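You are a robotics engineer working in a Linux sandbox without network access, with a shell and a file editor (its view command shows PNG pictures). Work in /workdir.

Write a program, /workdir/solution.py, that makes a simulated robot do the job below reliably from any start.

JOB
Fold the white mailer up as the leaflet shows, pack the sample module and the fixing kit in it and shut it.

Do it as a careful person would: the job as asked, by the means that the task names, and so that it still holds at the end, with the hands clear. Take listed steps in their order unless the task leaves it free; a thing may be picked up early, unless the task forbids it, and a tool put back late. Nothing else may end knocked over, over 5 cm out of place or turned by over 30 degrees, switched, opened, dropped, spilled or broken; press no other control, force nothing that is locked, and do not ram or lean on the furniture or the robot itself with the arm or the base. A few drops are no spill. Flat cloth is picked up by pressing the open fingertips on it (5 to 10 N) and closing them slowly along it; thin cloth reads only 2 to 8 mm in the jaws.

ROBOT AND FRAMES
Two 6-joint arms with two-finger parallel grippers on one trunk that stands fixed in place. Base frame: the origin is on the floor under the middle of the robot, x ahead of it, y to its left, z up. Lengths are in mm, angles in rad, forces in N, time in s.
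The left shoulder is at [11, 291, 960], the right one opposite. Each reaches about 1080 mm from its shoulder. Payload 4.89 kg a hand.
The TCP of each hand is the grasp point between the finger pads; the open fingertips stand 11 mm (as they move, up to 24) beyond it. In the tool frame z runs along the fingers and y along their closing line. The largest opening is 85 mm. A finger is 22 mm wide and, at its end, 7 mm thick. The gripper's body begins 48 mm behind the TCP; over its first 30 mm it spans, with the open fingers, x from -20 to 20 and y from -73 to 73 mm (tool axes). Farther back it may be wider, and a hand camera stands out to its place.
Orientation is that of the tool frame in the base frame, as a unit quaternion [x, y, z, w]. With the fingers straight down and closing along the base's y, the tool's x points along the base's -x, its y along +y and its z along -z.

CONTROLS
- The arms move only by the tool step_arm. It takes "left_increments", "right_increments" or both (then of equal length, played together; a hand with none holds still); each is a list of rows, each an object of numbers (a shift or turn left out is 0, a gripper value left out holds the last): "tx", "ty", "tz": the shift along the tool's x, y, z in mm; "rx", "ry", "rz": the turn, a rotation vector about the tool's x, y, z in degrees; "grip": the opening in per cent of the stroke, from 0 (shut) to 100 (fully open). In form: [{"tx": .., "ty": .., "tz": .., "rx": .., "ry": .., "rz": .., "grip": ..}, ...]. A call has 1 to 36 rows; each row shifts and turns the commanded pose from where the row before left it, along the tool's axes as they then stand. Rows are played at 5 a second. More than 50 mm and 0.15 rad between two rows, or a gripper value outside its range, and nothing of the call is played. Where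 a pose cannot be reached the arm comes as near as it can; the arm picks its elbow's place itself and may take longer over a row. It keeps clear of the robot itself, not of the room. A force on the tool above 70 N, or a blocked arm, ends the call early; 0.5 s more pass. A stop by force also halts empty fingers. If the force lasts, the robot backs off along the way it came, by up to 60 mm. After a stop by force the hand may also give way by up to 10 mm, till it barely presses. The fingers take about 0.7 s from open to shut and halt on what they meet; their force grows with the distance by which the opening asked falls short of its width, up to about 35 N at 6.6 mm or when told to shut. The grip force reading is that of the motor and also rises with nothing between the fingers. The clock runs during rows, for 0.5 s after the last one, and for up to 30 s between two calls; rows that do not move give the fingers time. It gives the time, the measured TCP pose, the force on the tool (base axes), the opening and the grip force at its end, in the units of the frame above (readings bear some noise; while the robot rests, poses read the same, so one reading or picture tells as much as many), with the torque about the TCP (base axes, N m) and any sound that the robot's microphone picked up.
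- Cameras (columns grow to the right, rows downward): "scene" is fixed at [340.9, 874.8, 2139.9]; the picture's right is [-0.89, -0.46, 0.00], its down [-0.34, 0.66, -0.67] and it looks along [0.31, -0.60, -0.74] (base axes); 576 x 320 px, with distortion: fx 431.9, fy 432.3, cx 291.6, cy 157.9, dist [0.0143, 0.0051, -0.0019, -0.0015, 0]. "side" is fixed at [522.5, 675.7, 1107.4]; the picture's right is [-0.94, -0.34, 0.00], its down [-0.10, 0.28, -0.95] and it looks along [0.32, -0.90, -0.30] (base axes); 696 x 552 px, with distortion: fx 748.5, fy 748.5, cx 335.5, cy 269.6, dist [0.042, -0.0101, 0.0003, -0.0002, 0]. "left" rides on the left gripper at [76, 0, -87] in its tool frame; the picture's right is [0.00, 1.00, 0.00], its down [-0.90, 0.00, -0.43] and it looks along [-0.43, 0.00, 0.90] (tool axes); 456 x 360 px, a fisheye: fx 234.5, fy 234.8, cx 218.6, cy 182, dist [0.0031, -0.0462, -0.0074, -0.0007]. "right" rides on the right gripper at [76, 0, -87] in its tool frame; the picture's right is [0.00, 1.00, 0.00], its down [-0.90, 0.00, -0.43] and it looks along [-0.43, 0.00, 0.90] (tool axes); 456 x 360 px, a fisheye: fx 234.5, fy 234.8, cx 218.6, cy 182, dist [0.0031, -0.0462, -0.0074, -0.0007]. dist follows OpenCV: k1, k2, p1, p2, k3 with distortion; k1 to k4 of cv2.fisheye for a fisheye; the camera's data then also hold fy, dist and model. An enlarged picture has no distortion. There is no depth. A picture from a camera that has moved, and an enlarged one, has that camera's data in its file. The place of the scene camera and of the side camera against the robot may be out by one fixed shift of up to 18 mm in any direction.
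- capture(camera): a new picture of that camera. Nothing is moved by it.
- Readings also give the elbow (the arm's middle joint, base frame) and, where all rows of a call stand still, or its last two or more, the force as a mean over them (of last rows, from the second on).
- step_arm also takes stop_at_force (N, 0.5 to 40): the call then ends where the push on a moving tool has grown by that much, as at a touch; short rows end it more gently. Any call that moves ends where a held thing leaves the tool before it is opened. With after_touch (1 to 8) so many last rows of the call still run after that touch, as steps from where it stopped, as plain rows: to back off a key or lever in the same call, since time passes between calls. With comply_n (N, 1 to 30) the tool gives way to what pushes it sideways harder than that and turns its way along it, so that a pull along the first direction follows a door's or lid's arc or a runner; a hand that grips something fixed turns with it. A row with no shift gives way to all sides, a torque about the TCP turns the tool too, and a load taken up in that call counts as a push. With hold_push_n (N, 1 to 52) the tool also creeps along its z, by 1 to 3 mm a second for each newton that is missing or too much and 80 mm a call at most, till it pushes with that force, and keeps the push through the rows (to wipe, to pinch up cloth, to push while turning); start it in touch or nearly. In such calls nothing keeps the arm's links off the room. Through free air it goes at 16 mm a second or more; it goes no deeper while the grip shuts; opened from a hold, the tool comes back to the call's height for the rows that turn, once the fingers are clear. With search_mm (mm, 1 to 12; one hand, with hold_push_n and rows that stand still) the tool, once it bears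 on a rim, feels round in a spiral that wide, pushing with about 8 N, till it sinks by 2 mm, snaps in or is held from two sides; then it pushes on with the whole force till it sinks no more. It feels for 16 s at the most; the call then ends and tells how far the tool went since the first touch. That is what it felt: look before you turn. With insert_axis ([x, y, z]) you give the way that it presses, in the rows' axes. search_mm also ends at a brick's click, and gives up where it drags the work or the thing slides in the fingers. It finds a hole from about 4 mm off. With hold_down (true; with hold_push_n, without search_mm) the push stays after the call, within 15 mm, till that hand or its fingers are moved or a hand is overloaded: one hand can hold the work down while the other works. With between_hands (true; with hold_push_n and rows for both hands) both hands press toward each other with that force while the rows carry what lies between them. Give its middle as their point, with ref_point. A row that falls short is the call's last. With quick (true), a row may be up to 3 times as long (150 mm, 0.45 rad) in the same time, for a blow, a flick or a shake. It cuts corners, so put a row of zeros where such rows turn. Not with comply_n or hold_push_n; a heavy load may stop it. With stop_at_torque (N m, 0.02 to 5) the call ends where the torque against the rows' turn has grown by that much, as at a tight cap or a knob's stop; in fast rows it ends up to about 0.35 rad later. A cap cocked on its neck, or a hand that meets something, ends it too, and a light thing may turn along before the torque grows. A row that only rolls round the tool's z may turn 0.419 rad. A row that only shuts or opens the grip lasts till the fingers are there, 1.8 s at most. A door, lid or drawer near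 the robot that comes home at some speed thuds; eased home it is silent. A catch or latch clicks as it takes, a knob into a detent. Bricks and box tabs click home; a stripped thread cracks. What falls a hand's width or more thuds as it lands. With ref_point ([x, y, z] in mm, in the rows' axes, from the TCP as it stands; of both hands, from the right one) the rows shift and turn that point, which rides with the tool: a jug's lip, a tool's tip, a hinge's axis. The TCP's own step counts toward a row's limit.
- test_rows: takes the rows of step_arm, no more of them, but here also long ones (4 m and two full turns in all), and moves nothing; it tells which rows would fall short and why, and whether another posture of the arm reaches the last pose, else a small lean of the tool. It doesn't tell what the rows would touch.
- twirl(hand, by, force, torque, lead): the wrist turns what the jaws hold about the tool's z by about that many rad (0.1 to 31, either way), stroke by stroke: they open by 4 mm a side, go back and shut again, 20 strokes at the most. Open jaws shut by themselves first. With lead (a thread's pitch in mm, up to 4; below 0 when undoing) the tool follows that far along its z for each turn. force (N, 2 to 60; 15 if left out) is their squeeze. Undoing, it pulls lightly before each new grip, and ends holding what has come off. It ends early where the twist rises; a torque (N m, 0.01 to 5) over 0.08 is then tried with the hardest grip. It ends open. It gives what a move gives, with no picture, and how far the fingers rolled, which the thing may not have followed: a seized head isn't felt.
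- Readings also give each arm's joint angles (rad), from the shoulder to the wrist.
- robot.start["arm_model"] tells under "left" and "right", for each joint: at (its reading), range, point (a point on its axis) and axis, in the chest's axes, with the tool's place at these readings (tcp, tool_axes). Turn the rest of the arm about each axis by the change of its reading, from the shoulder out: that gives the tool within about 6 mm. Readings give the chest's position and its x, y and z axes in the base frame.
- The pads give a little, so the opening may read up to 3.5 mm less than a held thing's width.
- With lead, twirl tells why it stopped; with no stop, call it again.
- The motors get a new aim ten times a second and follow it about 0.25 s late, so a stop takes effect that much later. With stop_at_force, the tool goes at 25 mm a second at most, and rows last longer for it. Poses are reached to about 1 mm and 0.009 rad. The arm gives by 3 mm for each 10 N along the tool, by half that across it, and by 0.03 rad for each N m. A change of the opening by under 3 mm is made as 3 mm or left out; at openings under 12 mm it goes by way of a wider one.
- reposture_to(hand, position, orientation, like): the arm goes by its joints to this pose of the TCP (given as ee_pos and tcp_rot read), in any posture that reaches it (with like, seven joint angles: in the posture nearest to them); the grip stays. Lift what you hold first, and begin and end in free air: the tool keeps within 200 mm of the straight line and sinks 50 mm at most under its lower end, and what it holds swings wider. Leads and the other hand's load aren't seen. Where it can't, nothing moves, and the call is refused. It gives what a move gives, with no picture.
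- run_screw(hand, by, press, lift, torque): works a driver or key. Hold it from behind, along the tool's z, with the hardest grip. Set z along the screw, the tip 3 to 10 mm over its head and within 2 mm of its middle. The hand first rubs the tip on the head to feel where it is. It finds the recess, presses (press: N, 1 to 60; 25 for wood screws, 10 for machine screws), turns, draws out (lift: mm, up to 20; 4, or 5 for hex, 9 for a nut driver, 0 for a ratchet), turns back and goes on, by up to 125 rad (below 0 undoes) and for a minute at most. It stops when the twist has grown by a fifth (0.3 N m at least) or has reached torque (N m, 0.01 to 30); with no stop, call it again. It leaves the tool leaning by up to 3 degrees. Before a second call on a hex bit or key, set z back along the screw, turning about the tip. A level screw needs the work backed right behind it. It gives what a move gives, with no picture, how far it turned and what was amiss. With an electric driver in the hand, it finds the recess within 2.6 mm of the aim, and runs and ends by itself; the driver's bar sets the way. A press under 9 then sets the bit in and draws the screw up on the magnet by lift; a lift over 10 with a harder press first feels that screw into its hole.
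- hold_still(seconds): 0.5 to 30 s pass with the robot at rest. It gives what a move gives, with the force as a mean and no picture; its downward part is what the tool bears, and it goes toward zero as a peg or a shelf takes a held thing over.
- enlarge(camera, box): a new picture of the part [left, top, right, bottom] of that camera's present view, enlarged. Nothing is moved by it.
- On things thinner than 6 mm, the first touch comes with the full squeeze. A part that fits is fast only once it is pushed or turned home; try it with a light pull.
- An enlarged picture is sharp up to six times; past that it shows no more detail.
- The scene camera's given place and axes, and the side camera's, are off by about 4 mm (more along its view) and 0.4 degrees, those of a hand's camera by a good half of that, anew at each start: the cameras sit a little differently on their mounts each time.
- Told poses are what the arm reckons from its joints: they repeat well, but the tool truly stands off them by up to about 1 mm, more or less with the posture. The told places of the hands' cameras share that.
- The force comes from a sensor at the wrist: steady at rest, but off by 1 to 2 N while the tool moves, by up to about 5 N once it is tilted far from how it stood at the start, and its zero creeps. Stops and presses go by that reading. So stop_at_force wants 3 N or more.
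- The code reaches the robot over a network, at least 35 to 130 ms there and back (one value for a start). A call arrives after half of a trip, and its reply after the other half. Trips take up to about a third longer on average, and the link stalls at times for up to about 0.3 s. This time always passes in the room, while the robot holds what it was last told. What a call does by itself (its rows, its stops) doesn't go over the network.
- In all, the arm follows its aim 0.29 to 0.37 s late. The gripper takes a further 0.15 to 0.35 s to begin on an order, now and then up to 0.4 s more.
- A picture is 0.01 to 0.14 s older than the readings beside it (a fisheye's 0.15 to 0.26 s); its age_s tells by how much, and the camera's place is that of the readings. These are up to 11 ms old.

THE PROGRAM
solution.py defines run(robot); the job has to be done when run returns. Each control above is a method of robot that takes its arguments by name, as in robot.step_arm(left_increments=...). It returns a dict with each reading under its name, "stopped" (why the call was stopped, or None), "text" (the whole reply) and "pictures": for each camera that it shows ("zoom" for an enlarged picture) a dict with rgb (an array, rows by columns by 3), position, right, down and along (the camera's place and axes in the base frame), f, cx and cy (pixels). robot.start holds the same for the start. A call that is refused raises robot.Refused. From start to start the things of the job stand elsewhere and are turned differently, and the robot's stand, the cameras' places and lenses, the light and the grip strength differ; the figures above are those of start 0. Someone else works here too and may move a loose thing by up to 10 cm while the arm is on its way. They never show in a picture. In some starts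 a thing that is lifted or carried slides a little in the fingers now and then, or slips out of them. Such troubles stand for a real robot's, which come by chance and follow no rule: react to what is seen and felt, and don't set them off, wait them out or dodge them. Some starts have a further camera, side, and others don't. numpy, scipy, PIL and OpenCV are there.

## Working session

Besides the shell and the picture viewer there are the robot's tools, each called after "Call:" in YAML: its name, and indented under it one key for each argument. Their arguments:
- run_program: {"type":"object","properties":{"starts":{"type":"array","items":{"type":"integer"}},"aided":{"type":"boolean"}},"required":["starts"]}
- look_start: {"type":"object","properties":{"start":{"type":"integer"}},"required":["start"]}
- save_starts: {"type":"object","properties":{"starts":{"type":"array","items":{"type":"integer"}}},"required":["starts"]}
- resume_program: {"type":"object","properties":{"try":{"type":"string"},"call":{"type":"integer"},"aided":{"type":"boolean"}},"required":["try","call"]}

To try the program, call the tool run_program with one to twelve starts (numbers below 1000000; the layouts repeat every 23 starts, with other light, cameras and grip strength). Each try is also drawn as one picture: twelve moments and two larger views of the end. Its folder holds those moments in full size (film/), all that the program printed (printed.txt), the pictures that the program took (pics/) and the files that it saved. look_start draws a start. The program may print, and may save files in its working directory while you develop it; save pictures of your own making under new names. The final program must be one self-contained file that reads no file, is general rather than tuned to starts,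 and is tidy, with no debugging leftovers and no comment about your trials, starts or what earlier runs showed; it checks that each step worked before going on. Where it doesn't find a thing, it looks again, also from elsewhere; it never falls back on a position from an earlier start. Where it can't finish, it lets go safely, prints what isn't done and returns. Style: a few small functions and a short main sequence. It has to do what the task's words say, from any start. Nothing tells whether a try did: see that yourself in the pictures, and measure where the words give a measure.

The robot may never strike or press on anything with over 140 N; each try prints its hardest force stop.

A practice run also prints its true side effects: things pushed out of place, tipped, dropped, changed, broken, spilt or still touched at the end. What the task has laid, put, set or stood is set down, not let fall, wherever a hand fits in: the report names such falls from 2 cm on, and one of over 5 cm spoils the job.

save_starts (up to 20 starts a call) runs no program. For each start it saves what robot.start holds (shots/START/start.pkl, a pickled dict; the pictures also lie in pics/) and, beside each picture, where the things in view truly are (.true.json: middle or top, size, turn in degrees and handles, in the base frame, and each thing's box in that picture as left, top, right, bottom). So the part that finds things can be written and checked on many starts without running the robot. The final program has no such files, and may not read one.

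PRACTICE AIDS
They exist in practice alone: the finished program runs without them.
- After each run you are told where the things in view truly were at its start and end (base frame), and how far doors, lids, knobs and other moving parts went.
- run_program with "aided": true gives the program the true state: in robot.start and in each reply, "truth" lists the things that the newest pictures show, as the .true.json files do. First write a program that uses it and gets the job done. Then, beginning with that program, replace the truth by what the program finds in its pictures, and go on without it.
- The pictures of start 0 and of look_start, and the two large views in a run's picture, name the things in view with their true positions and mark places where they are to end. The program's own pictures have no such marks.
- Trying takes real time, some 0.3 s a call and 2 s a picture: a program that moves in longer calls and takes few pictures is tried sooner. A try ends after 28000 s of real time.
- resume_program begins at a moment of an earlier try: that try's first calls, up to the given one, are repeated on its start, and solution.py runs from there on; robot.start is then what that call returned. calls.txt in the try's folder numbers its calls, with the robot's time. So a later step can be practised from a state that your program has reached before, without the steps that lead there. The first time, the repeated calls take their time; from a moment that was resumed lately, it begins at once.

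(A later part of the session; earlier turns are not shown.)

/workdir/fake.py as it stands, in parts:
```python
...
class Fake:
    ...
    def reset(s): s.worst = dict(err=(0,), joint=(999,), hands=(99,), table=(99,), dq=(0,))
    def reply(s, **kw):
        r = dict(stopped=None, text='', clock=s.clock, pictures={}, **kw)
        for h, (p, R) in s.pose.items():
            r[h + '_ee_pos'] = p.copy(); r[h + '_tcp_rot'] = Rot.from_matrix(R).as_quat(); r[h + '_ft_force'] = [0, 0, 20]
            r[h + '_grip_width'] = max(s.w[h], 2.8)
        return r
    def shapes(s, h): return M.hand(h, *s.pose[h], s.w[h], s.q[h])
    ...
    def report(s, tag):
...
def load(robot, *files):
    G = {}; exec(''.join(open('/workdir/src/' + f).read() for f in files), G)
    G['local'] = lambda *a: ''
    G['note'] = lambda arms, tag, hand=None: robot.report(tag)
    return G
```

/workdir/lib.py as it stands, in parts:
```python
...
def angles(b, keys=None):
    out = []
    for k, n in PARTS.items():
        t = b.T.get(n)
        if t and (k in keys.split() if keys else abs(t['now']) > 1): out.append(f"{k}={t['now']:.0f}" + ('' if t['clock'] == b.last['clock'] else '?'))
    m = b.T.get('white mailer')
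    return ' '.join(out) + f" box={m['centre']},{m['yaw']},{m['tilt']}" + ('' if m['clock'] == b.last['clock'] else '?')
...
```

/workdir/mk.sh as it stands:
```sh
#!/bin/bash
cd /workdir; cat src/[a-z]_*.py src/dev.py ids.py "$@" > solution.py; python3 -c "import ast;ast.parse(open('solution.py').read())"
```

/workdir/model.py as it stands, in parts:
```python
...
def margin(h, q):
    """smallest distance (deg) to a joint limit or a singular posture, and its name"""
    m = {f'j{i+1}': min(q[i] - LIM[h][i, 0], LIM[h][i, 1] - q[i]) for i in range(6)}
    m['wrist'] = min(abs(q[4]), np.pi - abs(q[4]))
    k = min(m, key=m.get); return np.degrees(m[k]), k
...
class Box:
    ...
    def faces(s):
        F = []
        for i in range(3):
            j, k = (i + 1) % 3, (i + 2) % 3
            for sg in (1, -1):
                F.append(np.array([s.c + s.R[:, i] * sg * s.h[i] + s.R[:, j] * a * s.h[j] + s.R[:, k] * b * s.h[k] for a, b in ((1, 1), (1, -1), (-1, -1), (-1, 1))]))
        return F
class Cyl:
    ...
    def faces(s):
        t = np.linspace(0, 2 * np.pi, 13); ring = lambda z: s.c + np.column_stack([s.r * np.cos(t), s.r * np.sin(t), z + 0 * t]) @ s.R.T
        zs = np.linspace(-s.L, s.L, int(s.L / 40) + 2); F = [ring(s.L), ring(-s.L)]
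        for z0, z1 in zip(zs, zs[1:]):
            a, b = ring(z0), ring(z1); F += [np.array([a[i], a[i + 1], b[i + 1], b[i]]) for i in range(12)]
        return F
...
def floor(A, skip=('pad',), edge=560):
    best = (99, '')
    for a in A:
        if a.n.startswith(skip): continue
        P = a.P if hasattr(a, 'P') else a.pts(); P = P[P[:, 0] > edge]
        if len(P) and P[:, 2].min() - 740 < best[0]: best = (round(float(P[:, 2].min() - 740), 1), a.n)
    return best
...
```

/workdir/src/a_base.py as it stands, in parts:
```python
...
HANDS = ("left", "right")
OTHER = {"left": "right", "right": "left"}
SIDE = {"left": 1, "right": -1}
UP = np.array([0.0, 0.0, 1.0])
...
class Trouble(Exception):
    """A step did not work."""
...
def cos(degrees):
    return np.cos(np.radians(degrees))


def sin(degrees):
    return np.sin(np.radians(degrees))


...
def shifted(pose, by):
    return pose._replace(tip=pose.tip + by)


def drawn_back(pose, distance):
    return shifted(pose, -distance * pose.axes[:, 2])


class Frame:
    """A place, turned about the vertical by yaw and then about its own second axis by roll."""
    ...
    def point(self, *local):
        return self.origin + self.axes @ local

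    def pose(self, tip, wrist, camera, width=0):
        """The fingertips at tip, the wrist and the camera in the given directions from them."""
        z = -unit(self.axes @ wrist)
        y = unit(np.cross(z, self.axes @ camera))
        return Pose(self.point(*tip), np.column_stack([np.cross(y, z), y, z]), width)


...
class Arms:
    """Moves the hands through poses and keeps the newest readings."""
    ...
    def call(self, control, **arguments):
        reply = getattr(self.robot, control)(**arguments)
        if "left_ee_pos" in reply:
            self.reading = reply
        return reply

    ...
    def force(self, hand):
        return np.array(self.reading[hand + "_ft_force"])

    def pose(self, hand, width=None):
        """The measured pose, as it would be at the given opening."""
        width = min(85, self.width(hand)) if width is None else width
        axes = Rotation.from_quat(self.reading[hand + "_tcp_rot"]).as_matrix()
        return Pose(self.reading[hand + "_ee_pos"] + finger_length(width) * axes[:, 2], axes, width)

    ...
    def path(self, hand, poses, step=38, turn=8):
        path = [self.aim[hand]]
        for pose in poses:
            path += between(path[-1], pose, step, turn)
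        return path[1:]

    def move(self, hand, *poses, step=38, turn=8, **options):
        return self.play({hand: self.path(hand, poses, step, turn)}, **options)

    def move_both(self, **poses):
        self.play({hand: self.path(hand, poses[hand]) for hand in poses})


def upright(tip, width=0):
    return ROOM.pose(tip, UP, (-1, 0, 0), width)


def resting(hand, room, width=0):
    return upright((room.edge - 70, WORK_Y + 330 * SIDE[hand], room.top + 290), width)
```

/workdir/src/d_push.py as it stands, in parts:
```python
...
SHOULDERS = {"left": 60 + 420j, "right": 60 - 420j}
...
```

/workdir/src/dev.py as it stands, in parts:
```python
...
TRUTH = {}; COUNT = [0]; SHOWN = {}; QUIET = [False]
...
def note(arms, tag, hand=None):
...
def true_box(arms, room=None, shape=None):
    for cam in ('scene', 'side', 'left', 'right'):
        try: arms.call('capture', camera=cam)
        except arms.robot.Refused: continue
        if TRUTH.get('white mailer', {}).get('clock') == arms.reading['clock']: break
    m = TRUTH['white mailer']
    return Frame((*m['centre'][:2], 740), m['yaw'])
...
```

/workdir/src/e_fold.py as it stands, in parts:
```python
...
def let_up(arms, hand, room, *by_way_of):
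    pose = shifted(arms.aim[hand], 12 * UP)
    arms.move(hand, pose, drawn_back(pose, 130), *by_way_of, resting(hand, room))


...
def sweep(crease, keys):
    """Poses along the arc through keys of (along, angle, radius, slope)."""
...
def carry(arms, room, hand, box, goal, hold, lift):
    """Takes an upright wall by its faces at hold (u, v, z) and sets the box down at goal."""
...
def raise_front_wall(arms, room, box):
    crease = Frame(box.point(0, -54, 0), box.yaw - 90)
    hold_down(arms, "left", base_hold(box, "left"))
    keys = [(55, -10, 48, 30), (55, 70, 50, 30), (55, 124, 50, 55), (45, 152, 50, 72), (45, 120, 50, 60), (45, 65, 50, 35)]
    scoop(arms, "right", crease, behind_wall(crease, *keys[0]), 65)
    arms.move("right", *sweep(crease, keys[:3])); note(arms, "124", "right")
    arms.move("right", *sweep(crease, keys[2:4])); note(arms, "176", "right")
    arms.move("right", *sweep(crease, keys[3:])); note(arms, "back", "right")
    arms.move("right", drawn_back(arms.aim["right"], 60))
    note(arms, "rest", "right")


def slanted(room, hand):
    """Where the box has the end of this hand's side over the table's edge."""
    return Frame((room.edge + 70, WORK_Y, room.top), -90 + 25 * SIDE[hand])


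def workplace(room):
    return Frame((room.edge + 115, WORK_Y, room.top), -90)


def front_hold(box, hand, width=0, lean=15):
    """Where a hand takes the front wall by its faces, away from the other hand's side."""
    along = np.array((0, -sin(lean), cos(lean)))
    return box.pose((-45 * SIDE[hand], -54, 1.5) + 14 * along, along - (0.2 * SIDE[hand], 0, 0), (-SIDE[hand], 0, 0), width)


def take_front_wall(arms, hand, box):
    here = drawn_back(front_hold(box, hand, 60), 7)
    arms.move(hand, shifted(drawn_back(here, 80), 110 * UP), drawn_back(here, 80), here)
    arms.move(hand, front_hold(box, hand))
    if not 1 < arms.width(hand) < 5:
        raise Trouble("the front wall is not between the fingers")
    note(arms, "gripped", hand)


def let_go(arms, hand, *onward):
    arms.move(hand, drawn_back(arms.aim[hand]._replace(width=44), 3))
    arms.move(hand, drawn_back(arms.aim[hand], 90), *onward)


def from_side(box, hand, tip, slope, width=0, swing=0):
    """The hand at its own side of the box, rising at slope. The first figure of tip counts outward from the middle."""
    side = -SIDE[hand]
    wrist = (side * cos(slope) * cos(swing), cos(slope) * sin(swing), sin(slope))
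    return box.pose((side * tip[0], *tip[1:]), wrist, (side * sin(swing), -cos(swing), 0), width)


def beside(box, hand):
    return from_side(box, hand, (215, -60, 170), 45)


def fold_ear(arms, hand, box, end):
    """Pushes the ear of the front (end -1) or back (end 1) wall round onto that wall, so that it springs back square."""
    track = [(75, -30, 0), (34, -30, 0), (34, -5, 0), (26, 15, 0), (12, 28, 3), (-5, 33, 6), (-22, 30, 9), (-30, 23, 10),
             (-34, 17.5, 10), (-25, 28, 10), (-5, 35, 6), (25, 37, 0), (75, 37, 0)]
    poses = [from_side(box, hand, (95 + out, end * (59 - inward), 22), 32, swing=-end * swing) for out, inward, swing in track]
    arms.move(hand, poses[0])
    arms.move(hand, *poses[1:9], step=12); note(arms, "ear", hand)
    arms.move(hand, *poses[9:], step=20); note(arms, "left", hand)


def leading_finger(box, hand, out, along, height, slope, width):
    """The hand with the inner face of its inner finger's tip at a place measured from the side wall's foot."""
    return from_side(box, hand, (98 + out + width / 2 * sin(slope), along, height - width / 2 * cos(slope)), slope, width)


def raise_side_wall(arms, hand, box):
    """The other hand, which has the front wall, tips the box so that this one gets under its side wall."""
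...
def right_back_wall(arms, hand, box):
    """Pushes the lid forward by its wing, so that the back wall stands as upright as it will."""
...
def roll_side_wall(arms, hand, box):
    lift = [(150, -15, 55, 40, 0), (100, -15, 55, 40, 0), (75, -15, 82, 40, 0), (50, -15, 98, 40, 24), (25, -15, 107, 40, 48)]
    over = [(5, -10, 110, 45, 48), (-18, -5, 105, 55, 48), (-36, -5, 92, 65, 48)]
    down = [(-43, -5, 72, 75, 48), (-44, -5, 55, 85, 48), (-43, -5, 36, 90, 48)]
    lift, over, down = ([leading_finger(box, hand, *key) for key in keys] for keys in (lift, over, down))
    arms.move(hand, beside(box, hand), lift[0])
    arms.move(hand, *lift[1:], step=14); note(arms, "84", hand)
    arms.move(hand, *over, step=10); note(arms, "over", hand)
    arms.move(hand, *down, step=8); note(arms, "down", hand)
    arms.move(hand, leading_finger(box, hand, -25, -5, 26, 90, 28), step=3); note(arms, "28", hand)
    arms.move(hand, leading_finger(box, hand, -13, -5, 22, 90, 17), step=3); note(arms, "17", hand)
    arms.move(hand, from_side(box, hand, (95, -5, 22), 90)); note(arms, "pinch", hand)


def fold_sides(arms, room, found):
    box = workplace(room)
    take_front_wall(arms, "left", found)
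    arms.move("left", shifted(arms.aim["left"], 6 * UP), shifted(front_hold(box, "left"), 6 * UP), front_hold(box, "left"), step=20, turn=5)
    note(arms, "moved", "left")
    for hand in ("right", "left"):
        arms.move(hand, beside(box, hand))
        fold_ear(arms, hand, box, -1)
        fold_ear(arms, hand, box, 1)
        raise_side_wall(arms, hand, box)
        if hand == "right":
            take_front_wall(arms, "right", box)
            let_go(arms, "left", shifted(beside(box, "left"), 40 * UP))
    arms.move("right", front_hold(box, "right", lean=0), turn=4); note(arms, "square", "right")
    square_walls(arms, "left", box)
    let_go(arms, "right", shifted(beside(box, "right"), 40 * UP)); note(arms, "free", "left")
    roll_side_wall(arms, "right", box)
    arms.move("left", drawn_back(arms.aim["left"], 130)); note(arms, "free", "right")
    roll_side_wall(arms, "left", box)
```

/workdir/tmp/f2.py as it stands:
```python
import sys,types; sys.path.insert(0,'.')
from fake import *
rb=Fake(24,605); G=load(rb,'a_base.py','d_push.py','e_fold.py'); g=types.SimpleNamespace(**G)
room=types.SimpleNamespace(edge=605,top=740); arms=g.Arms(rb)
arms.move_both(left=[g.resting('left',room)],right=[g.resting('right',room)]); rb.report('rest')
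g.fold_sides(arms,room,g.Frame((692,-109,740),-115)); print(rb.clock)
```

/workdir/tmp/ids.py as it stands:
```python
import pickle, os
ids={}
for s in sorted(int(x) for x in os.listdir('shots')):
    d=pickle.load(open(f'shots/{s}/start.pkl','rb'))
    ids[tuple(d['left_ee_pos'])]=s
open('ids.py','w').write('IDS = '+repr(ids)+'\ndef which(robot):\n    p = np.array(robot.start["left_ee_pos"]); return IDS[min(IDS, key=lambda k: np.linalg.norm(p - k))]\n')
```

```bash
cd /workdir && python3 - <<'E'
s=open('src/e_fold.py').read()
a=s.index('def fold_sides')
s=s[:a]+'''def hand_over(arms, hand, box):
    """This hand takes the front wall and the other one lets go of it."""
    take_front_wall(arms, hand, box)
    let_go(arms, OTHER[hand], shifted(beside(box, OTHER[hand]), 40 * UP))


def fold_ears(arms, hand, box):
    arms.move(hand, beside(box, hand))
    fold_ear(arms, hand, box, -1)
    fold_ear(arms, hand, box, 1)


def fold_sides(arms, room, found):
    box = workplace(room)
    take_front_wall(arms, "left", found)
    arms.move("left", shifted(arms.aim["left"], 6 * UP), shifted(front_hold(box, "left"), 6 * UP), front_hold(box, "left"), step=20, turn=5)
    note(arms, "moved", "left")
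    fold_ears(arms, "right", box)
    hand_over(arms, "right", box)
    fold_ears(arms, "left", box)
    raise_side_wall(arms, "left", box)
    hand_over(arms, "left", box)
    raise_side_wall(arms, "right", box)
    arms.move("left", front_hold(box, "left", lean=0), turn=4); note(arms, "square", "left")
    right_back_wall(arms, "right", box)
    roll_side_wall(arms, "right", box)
'''
s=s.replace("track = [(75, -30, 0), (34, -30, 0),","track = [(75, -45, 0), (34, -45, 0),")
s=s.replace('''note(arms, "176", "right")
''','''note(arms, "176", "right")
    arms.call("hold_still", seconds=4)
''')
s=s.replace('''    arms.move(hand, leading_finger(box, hand, -13, -5, 22, 90, 17), step=3); note(arms, "17", hand)
    arms.move(hand, from_side(box, hand, (95, -5, 22), 90)); note(arms, "pinch", hand)
''','''    arms.move(hand, leading_finger(box, hand, -13, -5, 20, 90, 17), step=3); note(arms, "17", hand)
    arms.move(hand, leading_finger(box, hand, -10, -5, 18, 90, 13), step=3); note(arms, "13", hand)
    arms.move(hand, from_side(box, hand, (95, -5, 16), 90, 9.5)); note(arms, "pinch", hand)
''')
open('src/e_fold.py','w').write(s)
E
cat > exp/e16.py <<'E'
def run(robot):
    arms = Arms(robot); room = types.SimpleNamespace(edge=605, top=740)
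    for h in HANDS: arms.aim[h] = arms.pose(h, 0)
    h = 'right'; box = Frame((675, -117, 740), 166); crease = Frame(box.point(0, 54, 0), box.yaw + 90)
    try:
        arms.call('hold_still', seconds=6); note(arms, 'held', h)
        arms.move(h, *sweep(crease, [(-10, 158, 52, 88), (-10, 120, 52, 82), (-10, 70, 52, 35)]))
        arms.move(h, drawn_back(arms.aim[h], 120), resting(h, room))
        box = true_box(arms); note(arms, 'look')
        carry(arms, room, 'right', box, slanted(room, 'right'), (0, 50, 190), 35)
        box = true_box(arms); note(arms, 'look')
        raise_front_wall(arms, room, box)
        let_up(arms, 'left', room); arms.move('right', resting('right', room))
        box = true_box(arms); note(arms, 'look')
        fold_sides(arms, room, box); box = workplace(room); h = 'right'
        arms.move(h, leading_finger(box, h, -20, -5, 22, 90, 40)); note(arms, 'open', h)
        arms.move(h, drawn_back(arms.aim[h], 130)); note(arms, 'up', h)
    except Trouble as e:
        note(arms, f'TROUBLE {e}')
E
./mk.sh exp/e16.py; python3 tmp/f2.py
```

```text
32s row121 gripped hands(24.6, 'block', 'block')
43s row163 ear hands(24.8, 'block', 'block')
71s row267 gripped hands(24.6, 'block', 'block')
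79s row294 tipped hands(24.8, 'block', 'block')
106s row391 down hands(31.0, 'block', 'coupler+')
107s row396 28 hands(32.1, 'block', 'coupler+')
110.20000000000063
```

Call:
resume_program:
  try: "019_start24"
  call: 60
  aided: true

```text
start 24: the program ran to its end; ended at 319 s after 74 calls; force stops 0; side effects: sp box front is still touched; picture: runs/034_start24/film.png
truly, at the start (base frame, mm): white mailer middle [764.0, -138.0, 741.0], turned -90.0 degrees; sample module middle [703.0, 186.0, 752.0], turned 27.0 degrees; white mailer inside top [768.0, -138.0, 743.0], turned -90.0 degrees; fixing kit middle [701.0, -578.0, 749.0], turned -1.0 degrees; white mailer right inner wall middle [763.0, -340.0, 741.0], turned to 0.0 degrees (shut 90.0, open 0.0); white mailer left front ear middle [679.0, -19.0, 741.0], turned to -0.0 degrees (shut 90.0, open 0.0); white mailer right wall top middle [763.0, -305.0, 741.0], turned to 0.0 degrees (shut 90.0, open 0.0); white mailer right front ear middle [678.0, -257.0, 741.0], turned to -0.0 degrees (shut 90.0, open 0.0); white mailer left inner wall middle [765.0, 64.0, 741.0], turned to 0.0 degrees (shut 90.0, open 0.0); white mailer left wall top middle [765.0, 29.0, 741.0], turned to 0.0 degrees (shut 90.0, open 0.0); white mailer right outer wall middle [763.0, -269.0, 741.0], turned to -0.0 degrees (shut 90.0, open 0.0); white mailer left outer wall middle [764.0, -7.0, 741.0], turned to -0.0 degrees (shut 90.0, open 0.0)
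truly, at the end (base frame, mm): white mailer middle [721.0, -99.0, 742.0], turned -90.0 degrees; sample module middle [703.0, 243.0, 752.0], turned 25.0 degrees; white mailer inside top [725.0, -99.0, 743.0], turned -90.0 degrees; fixing kit middle [701.0, -578.0, 749.0], turned -1.0 degrees; white mailer front wall middle [667.0, -100.0, 774.0], turned to 89.8 degrees (shut 90.0, open 0.0); white mailer left front ear middle [690.0, -3.0, 773.0], turned to 86.9 degrees (shut 90.0, open 0.0); white mailer right lid wing middle [777.0, -210.0, 859.0], turned to 1.3 degrees (shut 90.0, open 0.0); white mailer left outer wall middle [721.0, 24.0, 763.0], turned to 40.4 degrees (shut 90.0, open 0.0); white mailer left back ear middle [752.0, -2.0, 774.0], turned to 84.6 degrees (shut 90.0, open 0.0); white mailer right wall top middle [722.0, -195.0, 807.0], turned to 81.2 degrees (shut 90.0, open 0.0); white mailer left wall top middle [720.0, 51.0, 786.0], turned to 1.2 degrees (shut 90.0, open 0.0); white mailer tuck flap middle [776.0, -99.0, 940.0], turned to -0.4 degrees (shut 90.0, open 0.0); white mailer back wall middle [777.0, -99.0, 774.0], turned to 87.9 degrees (shut 90.0, open 0.0); white mailer lid middle [777.0, -99.0, 859.0], turned to 3.1 degrees (shut 90.0, open 0.0); white mailer right inner wall middle [722.0, -191.0, 776.0], turned to 98.1 degrees (shut 90.0, open 0.0); white mailer right outer wall middle [722.0, -198.0, 774.0], turned to 89.6 degrees (shut 90.0, open 0.0)
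truly, parts that move: white mailer right inner wall turns from 90 (shut) to 0 (open) degrees: 0 at the start, 0 to 99.3 on the way, 98.1 at the end; white mailer left front ear turns from 90 (shut) to 0 (open) degrees: -0 at the start, -27.4 to 169.5 on the way, 86.9 at the end; white mailer right wall top turns from 90 (shut) to 0 (open) degrees: 0 at the start, 0 to 99.3 on the way, 81.2 at the end; white mailer right front ear turns from 90 (shut) to 0 (open) degrees: -0 at the start, -27.4 to 167.8 on the way, 89.5 at the end; white mailer left inner wall turns from 90 (shut) to 0 (open) degrees: 0 at the start, 0 to 6 on the way, 1.3 at the end; white mailer left wall top turns from 90 (shut) to 0 (open) degrees: 0 at the start, 0 to 6.7 on the way, 1.2 at the end; white mailer right outer wall turns from 90 (shut) to 0 (open) degrees: -0 at the start, -0.9 to 90.4 on the way, 89.6 at the end; white mailer left outer wall turns from 90 (shut) to 0 (open) degrees: -0 at the start, -0 to 90.2 on the way, 40.4 at the end
#1 held F=0,-2,10 w=0.0 B=151 L=3 lbe=-37 rbe=-37 (675,-117,741;166,0) 
#4 look  B=89 lbe=-17 rbe=-17 (676,-111,742;167,0) 
#6 gripped F=1,0,0 w=2.7 T=-2 
#7 carried F=0,-1,0 w=2.7 B=77 (674,-101,765;-115,12) 
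#10 set F=1,0,0 w=0.0 B=88 T=-0 (672,-100,741;-115,0) ?B,lbe
#11 look  ?B,lbe
#16 124 F=-2,2,3 w=0.0 F=115 (676,-108,741;-115,0) ?rbe
#17 176 F=-10,-3,11 w=0.0 F=144 lfe=-18 rfe=-18 
#19 back F=0,0,1 w=0.0 F=84 lfe=-12 rfe=-12 (677,-108,741;-115,0) ?rbe
#20 rest F=1,1,0 w=0.0 
#23 look  ?F,B,lbe
#25 gripped F=0,0,1 w=2.7 F=75 B=87 (677,-108,742;-115,0) ?rbe
#26 moved F=-1,-1,2 w=2.7 (721,-101,742;-90,0) 
#29 ear F=2,-3,-2 w=0.0 B=84 rfe=168 (720,-101,742;-90,0) 
#30 left F=2,-1,-2 w=0.0 rfe=86 (721,-100,742;-90,0) 
#32 ear F=-1,-3,-2 w=0.0 B=74 rbe=165 (721,-99,742;-89,0) ?lbe
#33 left F=2,-1,-2 w=0.0 rbe=84 (720,-101,742;-90,0) 
#35 gripped F=-2,0,-1 w=3.0 (721,-100,742;-90,0) 
#40 ear F=2,-1,2 w=0.0 lfe=170 
#41 left F=0,-3,2 w=0.0 lfe=87 
#43 ear F=-2,-1,3 w=0.0 lbe=166 (722,-101,742;-90,0) 
#44 left F=0,-2,2 w=0.0 lbe=85 (721,-100,742;-90,0) 
#46 tipped F=1,0,-2 w=2.7 F=72 ro=5 rt=2 ri=2 (721,-103,772;-90,11) ?lbe
#48 level F=2,-1,0 w=2.7 F=74 lo=12 lt=7 li=6 ro=1 (721,-100,742;-90,1) 
#49 up F=0,-1,2 w=0.0 lo=90 lfe=90 lbe=90 (721,-100,742;-90,0) 
#50 off F=0,-2,1 w=0.0 lt=1 li=1 lfe=87 ?lo,lbe
#52 gripped F=0,0,1 w=2.7 lo=41 lbe=85 
#56 tipped F=0,-1,0 w=2.7 F=67 (720,-97,767;-90,13) ?rbe
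#58 level F=0,0,1 w=2.7 F=75 ro=12 rt=6 ri=6 (720,-99,743;-90,1) 
#59 up F=2,-2,-2 w=0.0 ro=90 rfe=90 rbe=90 (720,-99,742;-90,0) 
#60 off F=1,-1,-3 w=0.0 rt=1 ri=1 rfe=86 ?ro,rbe
#61 square F=0,0,1 w=2.7 F=90 B=76 rbe=84 (722,-99,742;-90,0) ?ro
#63 nudged F=4,-2,-1 w=0.0 F=92 B=93 ro=40 rfe=88 lbe=88 rbe=88 rw=9 (720,-100,744;-90,2) 
#64 off F=1,-1,-2 w=0.0 F=90 B=88 rfe=86 lbe=85 rbe=84 (721,-99,742;-90,0) ?ro,rw
#66 84 F=2,-2,-2 w=48.3 ro=77 rt=3 ri=3 rfe=88 rbe=88 rw=1 ?L
#67 over F=1,-2,1 w=48.6 ro=90 rt=42 ri=14 rfe=90 rbe=90 (721,-99,742;-89,0) ?B
#68 down F=1,0,3 w=48.6 rt=99 ri=28 (721,-99,742;-90,0) ?L
#69 28 F=1,2,2 w=28.5 ri=56 (721,-100,742;-90,0) ?L
#70 17 F=-2,6,10 w=20.5 rt=89 ri=75 ?L
#71 13 F=-5,6,17 w=17.5 rt=81 ri=88 (721,-100,741;-90,0) ?L
   #72 note: heard: click, click
#72 pinch F=-2,-1,15 w=9.5 ri=99 (721,-100,742;-90,0) ?L
#73 open F=1,0,0 w=39.9 (721,-99,742;-90,0) ?L
#74 up F=1,-1,0 w=39.9 ?rfe,rbe
```

```bash
cd /workdir
cat tmp/truth.py | head -20; python3 - <<'E'
import json,glob,numpy as np
for k in range(23):
    T={}
    for f in glob.glob(f'shots/{k}/pics/*.true.json'):
        d=json.load(open(f)); d=d if isinstance(d,list) else d.get('things',d)
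        for t in d: T[t['name']]=t
    o=[]
    for n,b in(('white mailer',None),('sample module',(60,420)),('fixing kit',(60,-420))):
        t=T.get(n)
        if not t: o.append('-'); continue
        c=t['centre']; s='%4d %4d %4d'%(c[0],c[1],t['yaw'])
        if b: s+=' r=%d'%np.hypot(c[0]-b[0],c[1]-b[1])+' '+str([round(x) for x in t['size']])
        o.append(s)
    print(k,' | '.join(o))
E
```

```text
import json,glob
def truth(s):
    T={}
    for f in glob.glob(f'/workdir/shots/{s}/pics/*.true.json'):
        for t in json.load(open(f))['things']: T[t['name']]=t
    return T
if __name__=='__main__':
  for s in range(23):
    T=truth(s); f=lambda n: (lambda t:'%4d %4d %4d'%(t['centre'][0],t['centre'][1],t['yaw']) if t else '   ?    ?    ?')(T.get(n))
    print('%2d'%s,'|',f('white mailer'),'|',f('sample module'),'|',f('fixing kit'),'|',[(n,t.get('centre')) for n,t in T.items() if 'mailer' not in n and n not in('sample module','fixing kit')])
0  773 -132 -105 |  839  191  164 r=811 [142, 54, 24] |  821 -525  -15 r=768 [80, 38, 18]
1  764 -138  -90 |  703  187   27 r=683 [142, 54, 24] |  701 -578   -1 r=660 [80, 38, 18]
2  756 -184 -145 |  797  119    9 r=796 [142, 54, 24] |  720 -522 -136 r=667 [80, 38, 18]
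3  811 -299  -44 |  891   26  -71 r=919 [142, 54, 24] |  809 -572   79 r=764 [80, 38, 18]
4  751 -179 -104 |  943   43  130 r=960 [142, 54, 24] |  866 -547 -166 r=815 [80, 38, 18]
5  748 -117 -119 |  736  232   58 r=701 [142, 54, 24] |  780 -526   64 r=727 [80, 38, 18]
6  805 -339  144 |  766   71   78 r=787 [142, 54, 24] |  844 -679 -167 r=825 [80, 38, 18]
7  782 -325  -90 |  734   75  -88 r=757 [142, 54, 24] |  775 -654  -19 r=752 [80, 38, 18]
8  734 -214 -124 |  892  115  141 r=886 [142, 54, 24] |  784 -622  123 r=751 [80, 38, 18]
9  734 -257 -104 |  763  150  -73 r=753 [142, 54, 24] |  880 -574 -149 r=834 [80, 38, 18]
10  789 -267 -159 |  710   47  -87 r=749 [142, 54, 24] |  733 -574 -141 r=690 [80, 38, 18]
11  763 -333  -98 |  753  108  148 r=759 [142, 54, 24] |  752 -655  143 r=730 [80, 38, 18]
12  757 -203 -129 |  770   97  112 r=780 [142, 54, 24] |  811 -511   19 r=756 [80, 38, 18]
13  779 -307   -9 |  716  166   96 r=703 [142, 54, 24] |  717 -532   -8 r=666 [80, 38, 18]
14  703 -163  -90 |  874  105  149 r=872 [142, 54, 24] |  879 -492  165 r=822 [80, 38, 18]
15  694 -191  -94 |  867   90 -136 r=871 [142, 54, 24] |  787 -461   34 r=728 [80, 38, 18]
16  786 -188 -141 |  741  179    2 r=722 [142, 54, 24] |  734 -501  134 r=678 [80, 38, 18]
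17  769 -137 -152 |  712  162  145 r=701 [142, 54, 24] |  739 -482  -42 r=681 [80, 38, 18]
18  761 -199  -79 |  840   96 -158 r=844 [142, 54, 24] |  670 -591  -16 r=633 [80, 38, 18]
19  795 -124 -105 |  904  220 -173 r=867 [142, 54, 24] |  785 -642   28 r=758 [80, 38, 18]
20  760 -234 -111 |  802  128 -179 r=797 [142, 54, 24] |  860 -541    0 r=809 [80, 38, 18]
21  786 -284 -101 |  870   48 -154 r=891 [142, 54, 24] |  763 -605  122 r=726 [80, 38, 18]
22  852 -341   39 |  889  206 -161 r=856 [142, 54, 24] |  705 -621   -3 r=675 [80, 38, 18]
```

```bash
cd /workdir && python3 - <<'E'
s=open('src/e_fold.py').read()
s=s.replace('''def take_front_wall(arms, hand, box):
    here = drawn_back(front_hold(box, hand, 60), 7)
    arms.move(hand, shifted(drawn_back(here, 80), 110 * UP), drawn_back(here, 80), here)
    arms.move(hand, front_hold(box, hand))''','''def take_front_wall(arms, hand, box, lean=15):
    here = drawn_back(front_hold(box, hand, 60, lean), 7)
    arms.move(hand, shifted(drawn_back(here, 80), 110 * UP), drawn_back(here, 80), here)
    arms.move(hand, front_hold(box, hand, 0, lean))''')
s=s.replace('''def hand_over(arms, hand, box):
    """This hand takes the front wall and the other one lets go of it."""
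    take_front_wall(arms, hand, box)''','''def hand_over(arms, hand, box, lean=15):
    """This hand takes the front wall and the other one lets go of it."""
    take_front_wall(arms, hand, box, lean)''')
a=s.index('def fold_ear('); b=s.index('def leading_finger')
s=s[:a]+'''def fold_round(arms, hand, box, crease, end, gap, seconds=0):
    """Pushes a flap with an upright crease round onto its panel, so that it springs back square.

    The panel is at the front (end -1) or the back (end 1). The fingertips stop gap short of it.
    """
    track = [(75, -45, 0), (34, -45, 0), (34, -5, 0), (26, 15, 0), (12, 28, 3), (-5, 33, 6), (-22, 32, 9), (-30, gap + 5, 10),
             (-34, gap, 10), (-25, gap + 10, 10), (-5, 37, 6), (25, 39, 0), (75, 39, 0)]
    poses = [from_side(box, hand, np.add(crease, (out, -end * inward, 0)), 32, swing=-end * swing) for out, inward, swing in track]
    arms.move(hand, poses[0])
    arms.move(hand, *poses[1:9], *[poses[8]] * round(5 * seconds), step=12); note(arms, "folded", hand)
    arms.move(hand, *poses[9:], step=20); note(arms, "left", hand)


'''+s[b:]
s=s.replace('''    fold_ear(arms, hand, box, -1)
    fold_ear(arms, hand, box, 1)
''','''    for end in (-1, 1):
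        fold_round(arms, hand, box, (95, 59 * end, 22), end, 17.5)
''')
a=s.index('    arms.move(hand, leading_finger(box, hand, -25, -5, 26'); b=s.index('def hand_over')
s=s[:a]+'''    arms.move(hand, leading_finger(box, hand, -28, -5, 15, 90, 31), step=4); note(arms, "31", hand)
    arms.move(hand, leading_finger(box, hand, -14, -5, 19, 90, 17), step=3); note(arms, "17", hand)
    arms.move(hand, from_side(box, hand, (95, -5, 22), 90, 12), step=1); note(arms, "12", hand)
    arms.move(hand, from_side(box, hand, (95, -5, 20), 90, 8.5)); note(arms, "pinch", hand)
    arms.move(hand, from_side(box, hand, (93, -5, 22), 90, 30))
    arms.move(hand, drawn_back(arms.aim[hand], 130)); note(arms, "up", hand)


'''+s[b:]
s+='''    hand_over(arms, "right", box, lean=0)
    roll_side_wall(arms, "left", box)
'''
open('src/e_fold.py','w').write(s)
E
cat > src/f_pack.py <<'E'


# ---------------------------------------------------------------- packing

Item = namedtuple("Item", "name hand size")
MODULE = Item("sample module", "left", (142, 54, 24))
KIT = Item("fixing kit", "right", (80, 38, 18))


def lean_lid_back(arms, hand, box):
    """Bends the lid backward, out of the way of the hand that packs."""
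    track = [(110, -10, 220), (50, 20, 150), (50, 70, 148), (50, 106, 130)]
    poses = [from_side(box, hand, tip, 40, swing=-45) for tip in track]
    arms.move(hand, *poses[:2])
    arms.move(hand, *poses[2:], *poses[-1:] * 10, step=15); note(arms, "leant", hand)
    arms.move(hand, *poses[1::-1]); note(arms, "off", hand)


def item_hold(item, place, width, lean=0):
    """The hand across the item's width, near its top. The place's first axis points to the camera's side."""
    return place.pose((0, 0, item.size[2] - 10), (sin(lean), 0, cos(lean)), (1, 0, 0), width)


def pick(arms, room, item, place):
    hand, width = item.hand, item.size[1]
    toward_shoulder = np.angle(SHOULDERS[hand] - complex(*place.origin[:2]), deg=True)
    if cos(place.yaw - toward_shoulder + 20 * SIDE[hand]) < 0:
        place = Frame(place.origin, place.yaw + 180)
    here = item_hold(item, place, width + 26)
    arms.move(hand, shifted(here, 150 * UP), shifted(here, 25 * UP))
    arms.move(hand, here, step=12)
    unloaded = arms.force(hand)
    arms.move(hand, here._replace(width=width - 6))
    note(arms, "gripped", hand)
    arms.move(hand, shifted(arms.aim[hand], 100 * UP))
    arms.call("hold_still", seconds=0.5); print("weight", arms.force(hand) - unloaded)


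def set_down(arms, item, place):
    hand, width = item.hand, item.size[1]
    there = item_hold(item, place, width - 6)
    arms.move(hand, shifted(there, (max(arms.aim[hand].tip[2] - there.tip[2], 70)) * UP)); note(arms, "above", hand)
    arms.move(hand, shifted(there, 14 * UP), step=15); note(arms, "low", hand)
    touched = arms.move(hand, shifted(there, -4 * UP), step=2, stop_at_force=4); note(arms, f"down {touched} {arms.pose(hand).tip - there.tip}", hand)
    arms.move(hand, arms.aim[hand]._replace(width=width + 8))
    arms.move(hand, shifted(arms.aim[hand], 60 * UP), step=20); note(arms, "let go", hand)


def pack(arms, room, item, place, box, height):
    pick(arms, room, item, place)
    set_down(arms, item, Frame(box.point(0, 0, height), box.yaw + 90 + 90 * SIDE[item.hand]))
    arms.move(item.hand, shifted(arms.aim[item.hand], 120 * UP), resting(item.hand, room))
E
cat > src/g_lid.py <<'E'


# ---------------------------------------------------------------- shutting the lid

def along_lid(angle):
    return np.array((0, -sin(angle), cos(angle)))


def lid_edge(lid):
    """The crease between the lid and the tuck flap, with the lid so many degrees forward of upright."""
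    return np.array((0, 56, 66.5)) + 104.6 * along_lid(lid)


def flap_hold(box, hand, lid=0, flap=0, width=0):
    """Where a hand takes the tuck flap by its faces."""
    along, aside = along_lid(lid + flap), np.array((-SIDE[hand], 0, 0))
    return box.pose(lid_edge(lid) + 18 * along, along + 0.3 * aside, aside, width)


def take_flap(arms, hand, box):
    over = shifted(flap_hold(box, hand, width=85), box.axes @ (0, 25, -8))
    arms.move(hand, shifted(over, 110 * UP), over)
    arms.move(hand, flap_hold(box, hand), step=6)
    if not 1 < arms.width(hand) < 5:
        raise Trouble("the tuck flap is not between the fingers")
    note(arms, "flap", hand)


def fold_wing(arms, hand, box):
    arms.move(hand, from_side(box, hand, (215, 0, 200), 32))
    fold_round(arms, hand, box, (87, 56, 125), 1, 25, seconds=1)


def fold_flap(arms, hand, box):
    arms.move(hand, *[flap_hold(box, hand, -5, flap) for flap in range(0, 111, 5)], turn=7); note(arms, "rolled", hand)
    arms.call("hold_still", seconds=2)
    arms.move(hand, *[flap_hold(box, hand, -5 + 25 * part, 110 - 45 * part) for part in np.linspace(0, 1, 6)]); note(arms, "unrolled", hand)
    arms.move(hand, arms.aim[hand]._replace(width=40))
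    arms.move(hand, drawn_back(arms.aim[hand], 90)); note(arms, "off", hand)


def astride(box, hand, back, front):
    """The hand with the inner edges of its two fingertips at these points."""
    return box.pose((back + front) / 2, np.cross((1, 0, 0), back - front), (-SIDE[hand], 0, 0), np.linalg.norm(back - front))


def over_ridge(box, hand, lid, flap, reach=30):
    """One fingertip on the lid and one on the tuck flap, which holds both at the given angles."""
    edge = lid_edge(lid) - (0, 2, 0)
    return astride(box, hand, edge - reach * along_lid(lid) + 1.4 * along_lid(lid - 90),
                   edge + reach * along_lid(lid + flap) + 1.4 * along_lid(lid + flap - 90))


def shut_lid(arms, hand, box):
    tuck = [over_ridge(box, hand, *angles) for angles in ((35, 85), (42, 100), (49, 111), (55, 115), (62, 113), (69, 108))]
    press = [astride(box, hand, back, back - 60 * along_lid(-75)) for back in
             (lid_edge(lid) - (0, 2, -1.4) - 30 * along_lid(lid) for lid in (76, 84, 93))]
    arms.move(hand, shifted(tuck[0], 130 * UP), shifted(tuck[0], 55 * UP))
    arms.move(hand, tuck[0], step=10); note(arms, "35,85", hand)
    arms.move(hand, *tuck[1:4], step=6, turn=4); note(arms, "55,115", hand)
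    arms.move(hand, *tuck[4:], step=5, turn=4); note(arms, "69,108", hand)
    arms.move(hand, *press, step=5, turn=4); note(arms, "93", hand)
    arms.call("hold_still", seconds=6)
    arms.move(hand, shifted(arms.aim[hand], 15 * UP), step=4); note(arms, "eased", hand)
    arms.move(hand, shifted(arms.aim[hand], 130 * UP)); note(arms, "off", hand)


def close_box(arms, room, box):
    for hand in ("right", "left"):
        take_flap(arms, OTHER[hand], box)
        fold_wing(arms, hand, box)
        arms.move(hand, resting(hand, room))
        if hand == "right":
            let_go(arms, "left", resting("left", room))
    fold_flap(arms, "right", box)
    shut_lid(arms, "right", box)
    arms.move("right", resting("right", room))
E
cat > tmp/f3.py <<'E'
import sys,types; sys.path.insert(0,'.')
from fake import *
Fake.hold_still=lambda s,seconds: s.reply()
for edge in (565,630):
  print('edge',edge)
  rb=Fake(24,edge); G=load(rb,'a_base.py','d_push.py','e_fold.py','f_pack.py','g_lid.py'); g=types.SimpleNamespace(**G)
  room=types.SimpleNamespace(edge=edge,top=740); arms=g.Arms(rb); box=g.workplace(room)
  arms.move_both(left=[g.resting('left',room)],right=[g.resting('right',room)]); rb.report('rest')
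  arms.move('right',g.front_hold(box,'right',lean=0)); arms.move('left',g.beside(box,'left'));rb.reset()
  g.roll_side_wall(arms,'left',box); g.lean_lid_back(arms,'left',box); g.let_go(arms,'right',g.resting('right',room)); arms.move('left',g.resting('left',room))
  g.pack(arms,room,g.MODULE,g.Frame((703,243,740),25),box,2.8); g.pack(arms,room,g.KIT,g.Frame((701,-578,740),-1),box,26.8)
  g.close_box(arms,room,box)
E
python3 tmp/f3.py
```

```text
edge 565
15s row53 down hands(31.0, 'coupler-', 'block')
17s row59 31 hands(31.6, 'coupler-', 'block')
weight [0 0 0]
weight [0 0 0]
124s row452 rolled joint(3, 'j4', 'r') table(-33.3, 'wrist1', 'r')
126s row458 unrolled joint(3, 'j4', 'r') table(-33.3, 'wrist1', 'r')
128s row462 off joint(7, 'j4', 'r')
edge 630
15s row52 down hands(31.0, 'coupler-', 'block')
16s row58 31 hands(31.6, 'coupler-', 'block')
weight [0 0 0]
weight [0 0 0]
82s row286 flap ERR(280, 'l') joint(0, 'j3', 'l')
123s row449 rolled joint(11, 'j4', 'r') table(-25.4, 'wrist1', 'r')
125s row455 unrolled joint(11, 'j4', 'r') table(-25.4, 'wrist1', 'r')
127s row459 off joint(15, 'j4', 'r')
```

```bash
cd /workdir && cat > tmp/f4.py <<'E'
import sys,types; sys.path.insert(0,'.')
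from fake import *
for edge in (565,630):
 for h in ('right','left'):
  for lean in (0,.3,.6):
    rb=Fake(24,edge); G=load(rb,'a_base.py','d_push.py','e_fold.py','f_pack.py','g_lid.py'); g=types.SimpleNamespace(**G)
    room=types.SimpleNamespace(edge=edge,top=740); arms=g.Arms(rb); box=g.Frame((edge+95,-100,740),-90)
    arms.move_both(left=[g.resting('left',room)],right=[g.resting('right',room)])
    def fh(lid,flap):
        along, aside = g.along_lid(lid + flap), np.array((-g.SIDE[h], 0, 0))
        return box.pose(g.lid_edge(lid) + 18 * along, along + lean * aside, aside, 0)
    o=[]
    try:
      for l,f in ((-15,0),(-20,60),(-20,90),(-20,100),(-20,110),(-20,120)):
        arms.move(h,fh(l,f)); m=M.margin(h,rb.q[h]); o.append('%d: %d%s t%d'%(l+f,m[0],m[1],M.floor(rb.shapes(h),('pad',),edge)[0]))
    except Exception as e: o.append('fail')
    print(edge,h,lean,' | '.join(o))
E
python3 tmp/f4.py
```

```text
565 right 0 -15: 42j3 t99 | 40: 62j3 t99 | 70: 51j4 t99 | 80: 36j4 t99 | 90: 22j4 t34 | 100: 11j4 t-23
565 right 0.3 -15: 53j3 t99 | 40: 57j3 t99 | 70: 44j4 t99 | 80: 30j4 t99 | 90: 18j4 t99 | 100: 8j4 t-10
565 right 0.6 -15: 58wrist t99 | 40: 55j3 t99 | 70: 43j4 t99 | 80: 29j4 t99 | 90: 17j4 t60 | 100: 8j4 t-29
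565 left 0 -15: 0j2 t-165 | 40: 0j4 t99 | 70: 0j4 t99 | 80: 0j4 t99 | 90: 0j4 t-54 | 100: 0j4 t-88
565 left 0.3 -15: 23j3 t99 | 40: 70j2 t99 | 70: 59j2 t99 | 80: 46j4 t72 | 90: 35j4 t23 | 100: 25j4 t-22
565 left 0.6 -15: 43j3 t99 | 40: 70j2 t99 | 70: 53j4 t99 | 80: 42j4 t67 | 90: 32j4 t23 | 100: 23j4 t-30
630 right 0 -15: 8j3 t99 | 40: 68j5 t99 | 70: 56j4 t99 | 80: 42j4 t99 | 90: 29j4 t44 | 100: 19j4 t-20
630 right 0.3 -15: 31j3 t99 | 40: 68j3 t99 | 70: 51j4 t99 | 80: 37j4 t99 | 90: 25j4 t99 | 100: 16j4 t-9
630 right 0.6 -15: 43j3 t99 | 40: 62wrist t99 | 70: 50j4 t99 | 80: 37j4 t99 | 90: 26j4 t99 | 100: 16j4 t-29
630 left 0 -15: 0j2 t-167 | 40: 0j4 t99 | 70: 0j4 t99 | 80: 0j4 t99 | 90: 0j4 t-59 | 100: 0j4 t-116
630 left 0.3 -15: 0j2 t-166 | 40: 0j4 t99 | 70: 0j4 t99 | 80: 0j4 t99 | 90: 0j4 t99 | 100: 0j4 t-92
630 left 0.6 -15: 11j3 t99 | 40: 64j2 t99 | 70: 55j2 t99 | 80: 48j4 t67 | 90: 39j4 t24 | 100: 30j4 t-30
```

```bash
cd /workdir && python3 - <<'E'
s=open('src/g_lid.py').read()
s=s.replace("along + 0.3 * aside","along + {\"left\": 0.6, \"right\": 0.3}[hand] * aside")
s=s.replace("flap_hold(box, hand, -5, flap) for flap in range(0, 111, 5)","flap_hold(box, hand, -0.22 * flap, flap) for flap in range(0, 111, 5)")
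s=s.replace("-5 + 25 * part, 110 - 45 * part","-24 + 44 * part, 110 - 45 * part")
open('src/g_lid.py','w').write(s)
s=open('tmp/f3.py').read().replace("(565,630)","(605,)"); open('tmp/f3.py','w').write(s)
E
python3 tmp/f3.py
cat > exp/e17.py <<'E'
def true_item(arms, item):
    for cam in (item.hand, 'scene'):
        arms.call('capture', camera=cam)
    m = TRUTH[item.name]
    return Frame((*m['centre'][:2], 740), m['yaw'])
def where(arms, box):
    for cam in ('scene', 'side'): arms.call('capture', camera=cam)
    for i in (MODULE, KIT):
        m = TRUTH[i.name]; print(i.name, box.axes.T @ (m['centre'] - box.origin), m['yaw'], m['clock'] == arms.reading['clock'])
def run(robot):
    arms = Arms(robot); room = types.SimpleNamespace(edge=605, top=740)
    arms.aim['left'] = arms.pose('left', 0); box = workplace(room)
    try:
        hand_over(arms, "right", box, lean=0)
        roll_side_wall(arms, "left", box)
        print({k: v for k, v in arms.reading.items() if k not in ('pictures', 'truth', 'text') and 'left' not in k and 'right' not in k})
        lean_lid_back(arms, 'left', box)
        arms.move('left', resting('left', room)); let_go(arms, 'right', resting('right', room))
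        for item, height in ((MODULE, 2.8), (KIT, 26.8)):
            box = true_box(arms); note(arms, 'look')
            pack(arms, room, item, true_item(arms, item), box, height)
        box = true_box(arms); note(arms, 'look'); where(arms, box)
        close_box(arms, room, box)
        box = true_box(arms); note(arms, 'look')
    except Trouble as e:
        note(arms, f'TROUBLE {e}')
E
./mk.sh exp/e17.py
```

```text
edge 605
15s row52 down hands(31.0, 'coupler-', 'block')
16s row58 31 hands(31.6, 'coupler-', 'block')
weight [0 0 0]
weight [0 0 0]
127s row459 off joint(12, 'j4', 'r')
```

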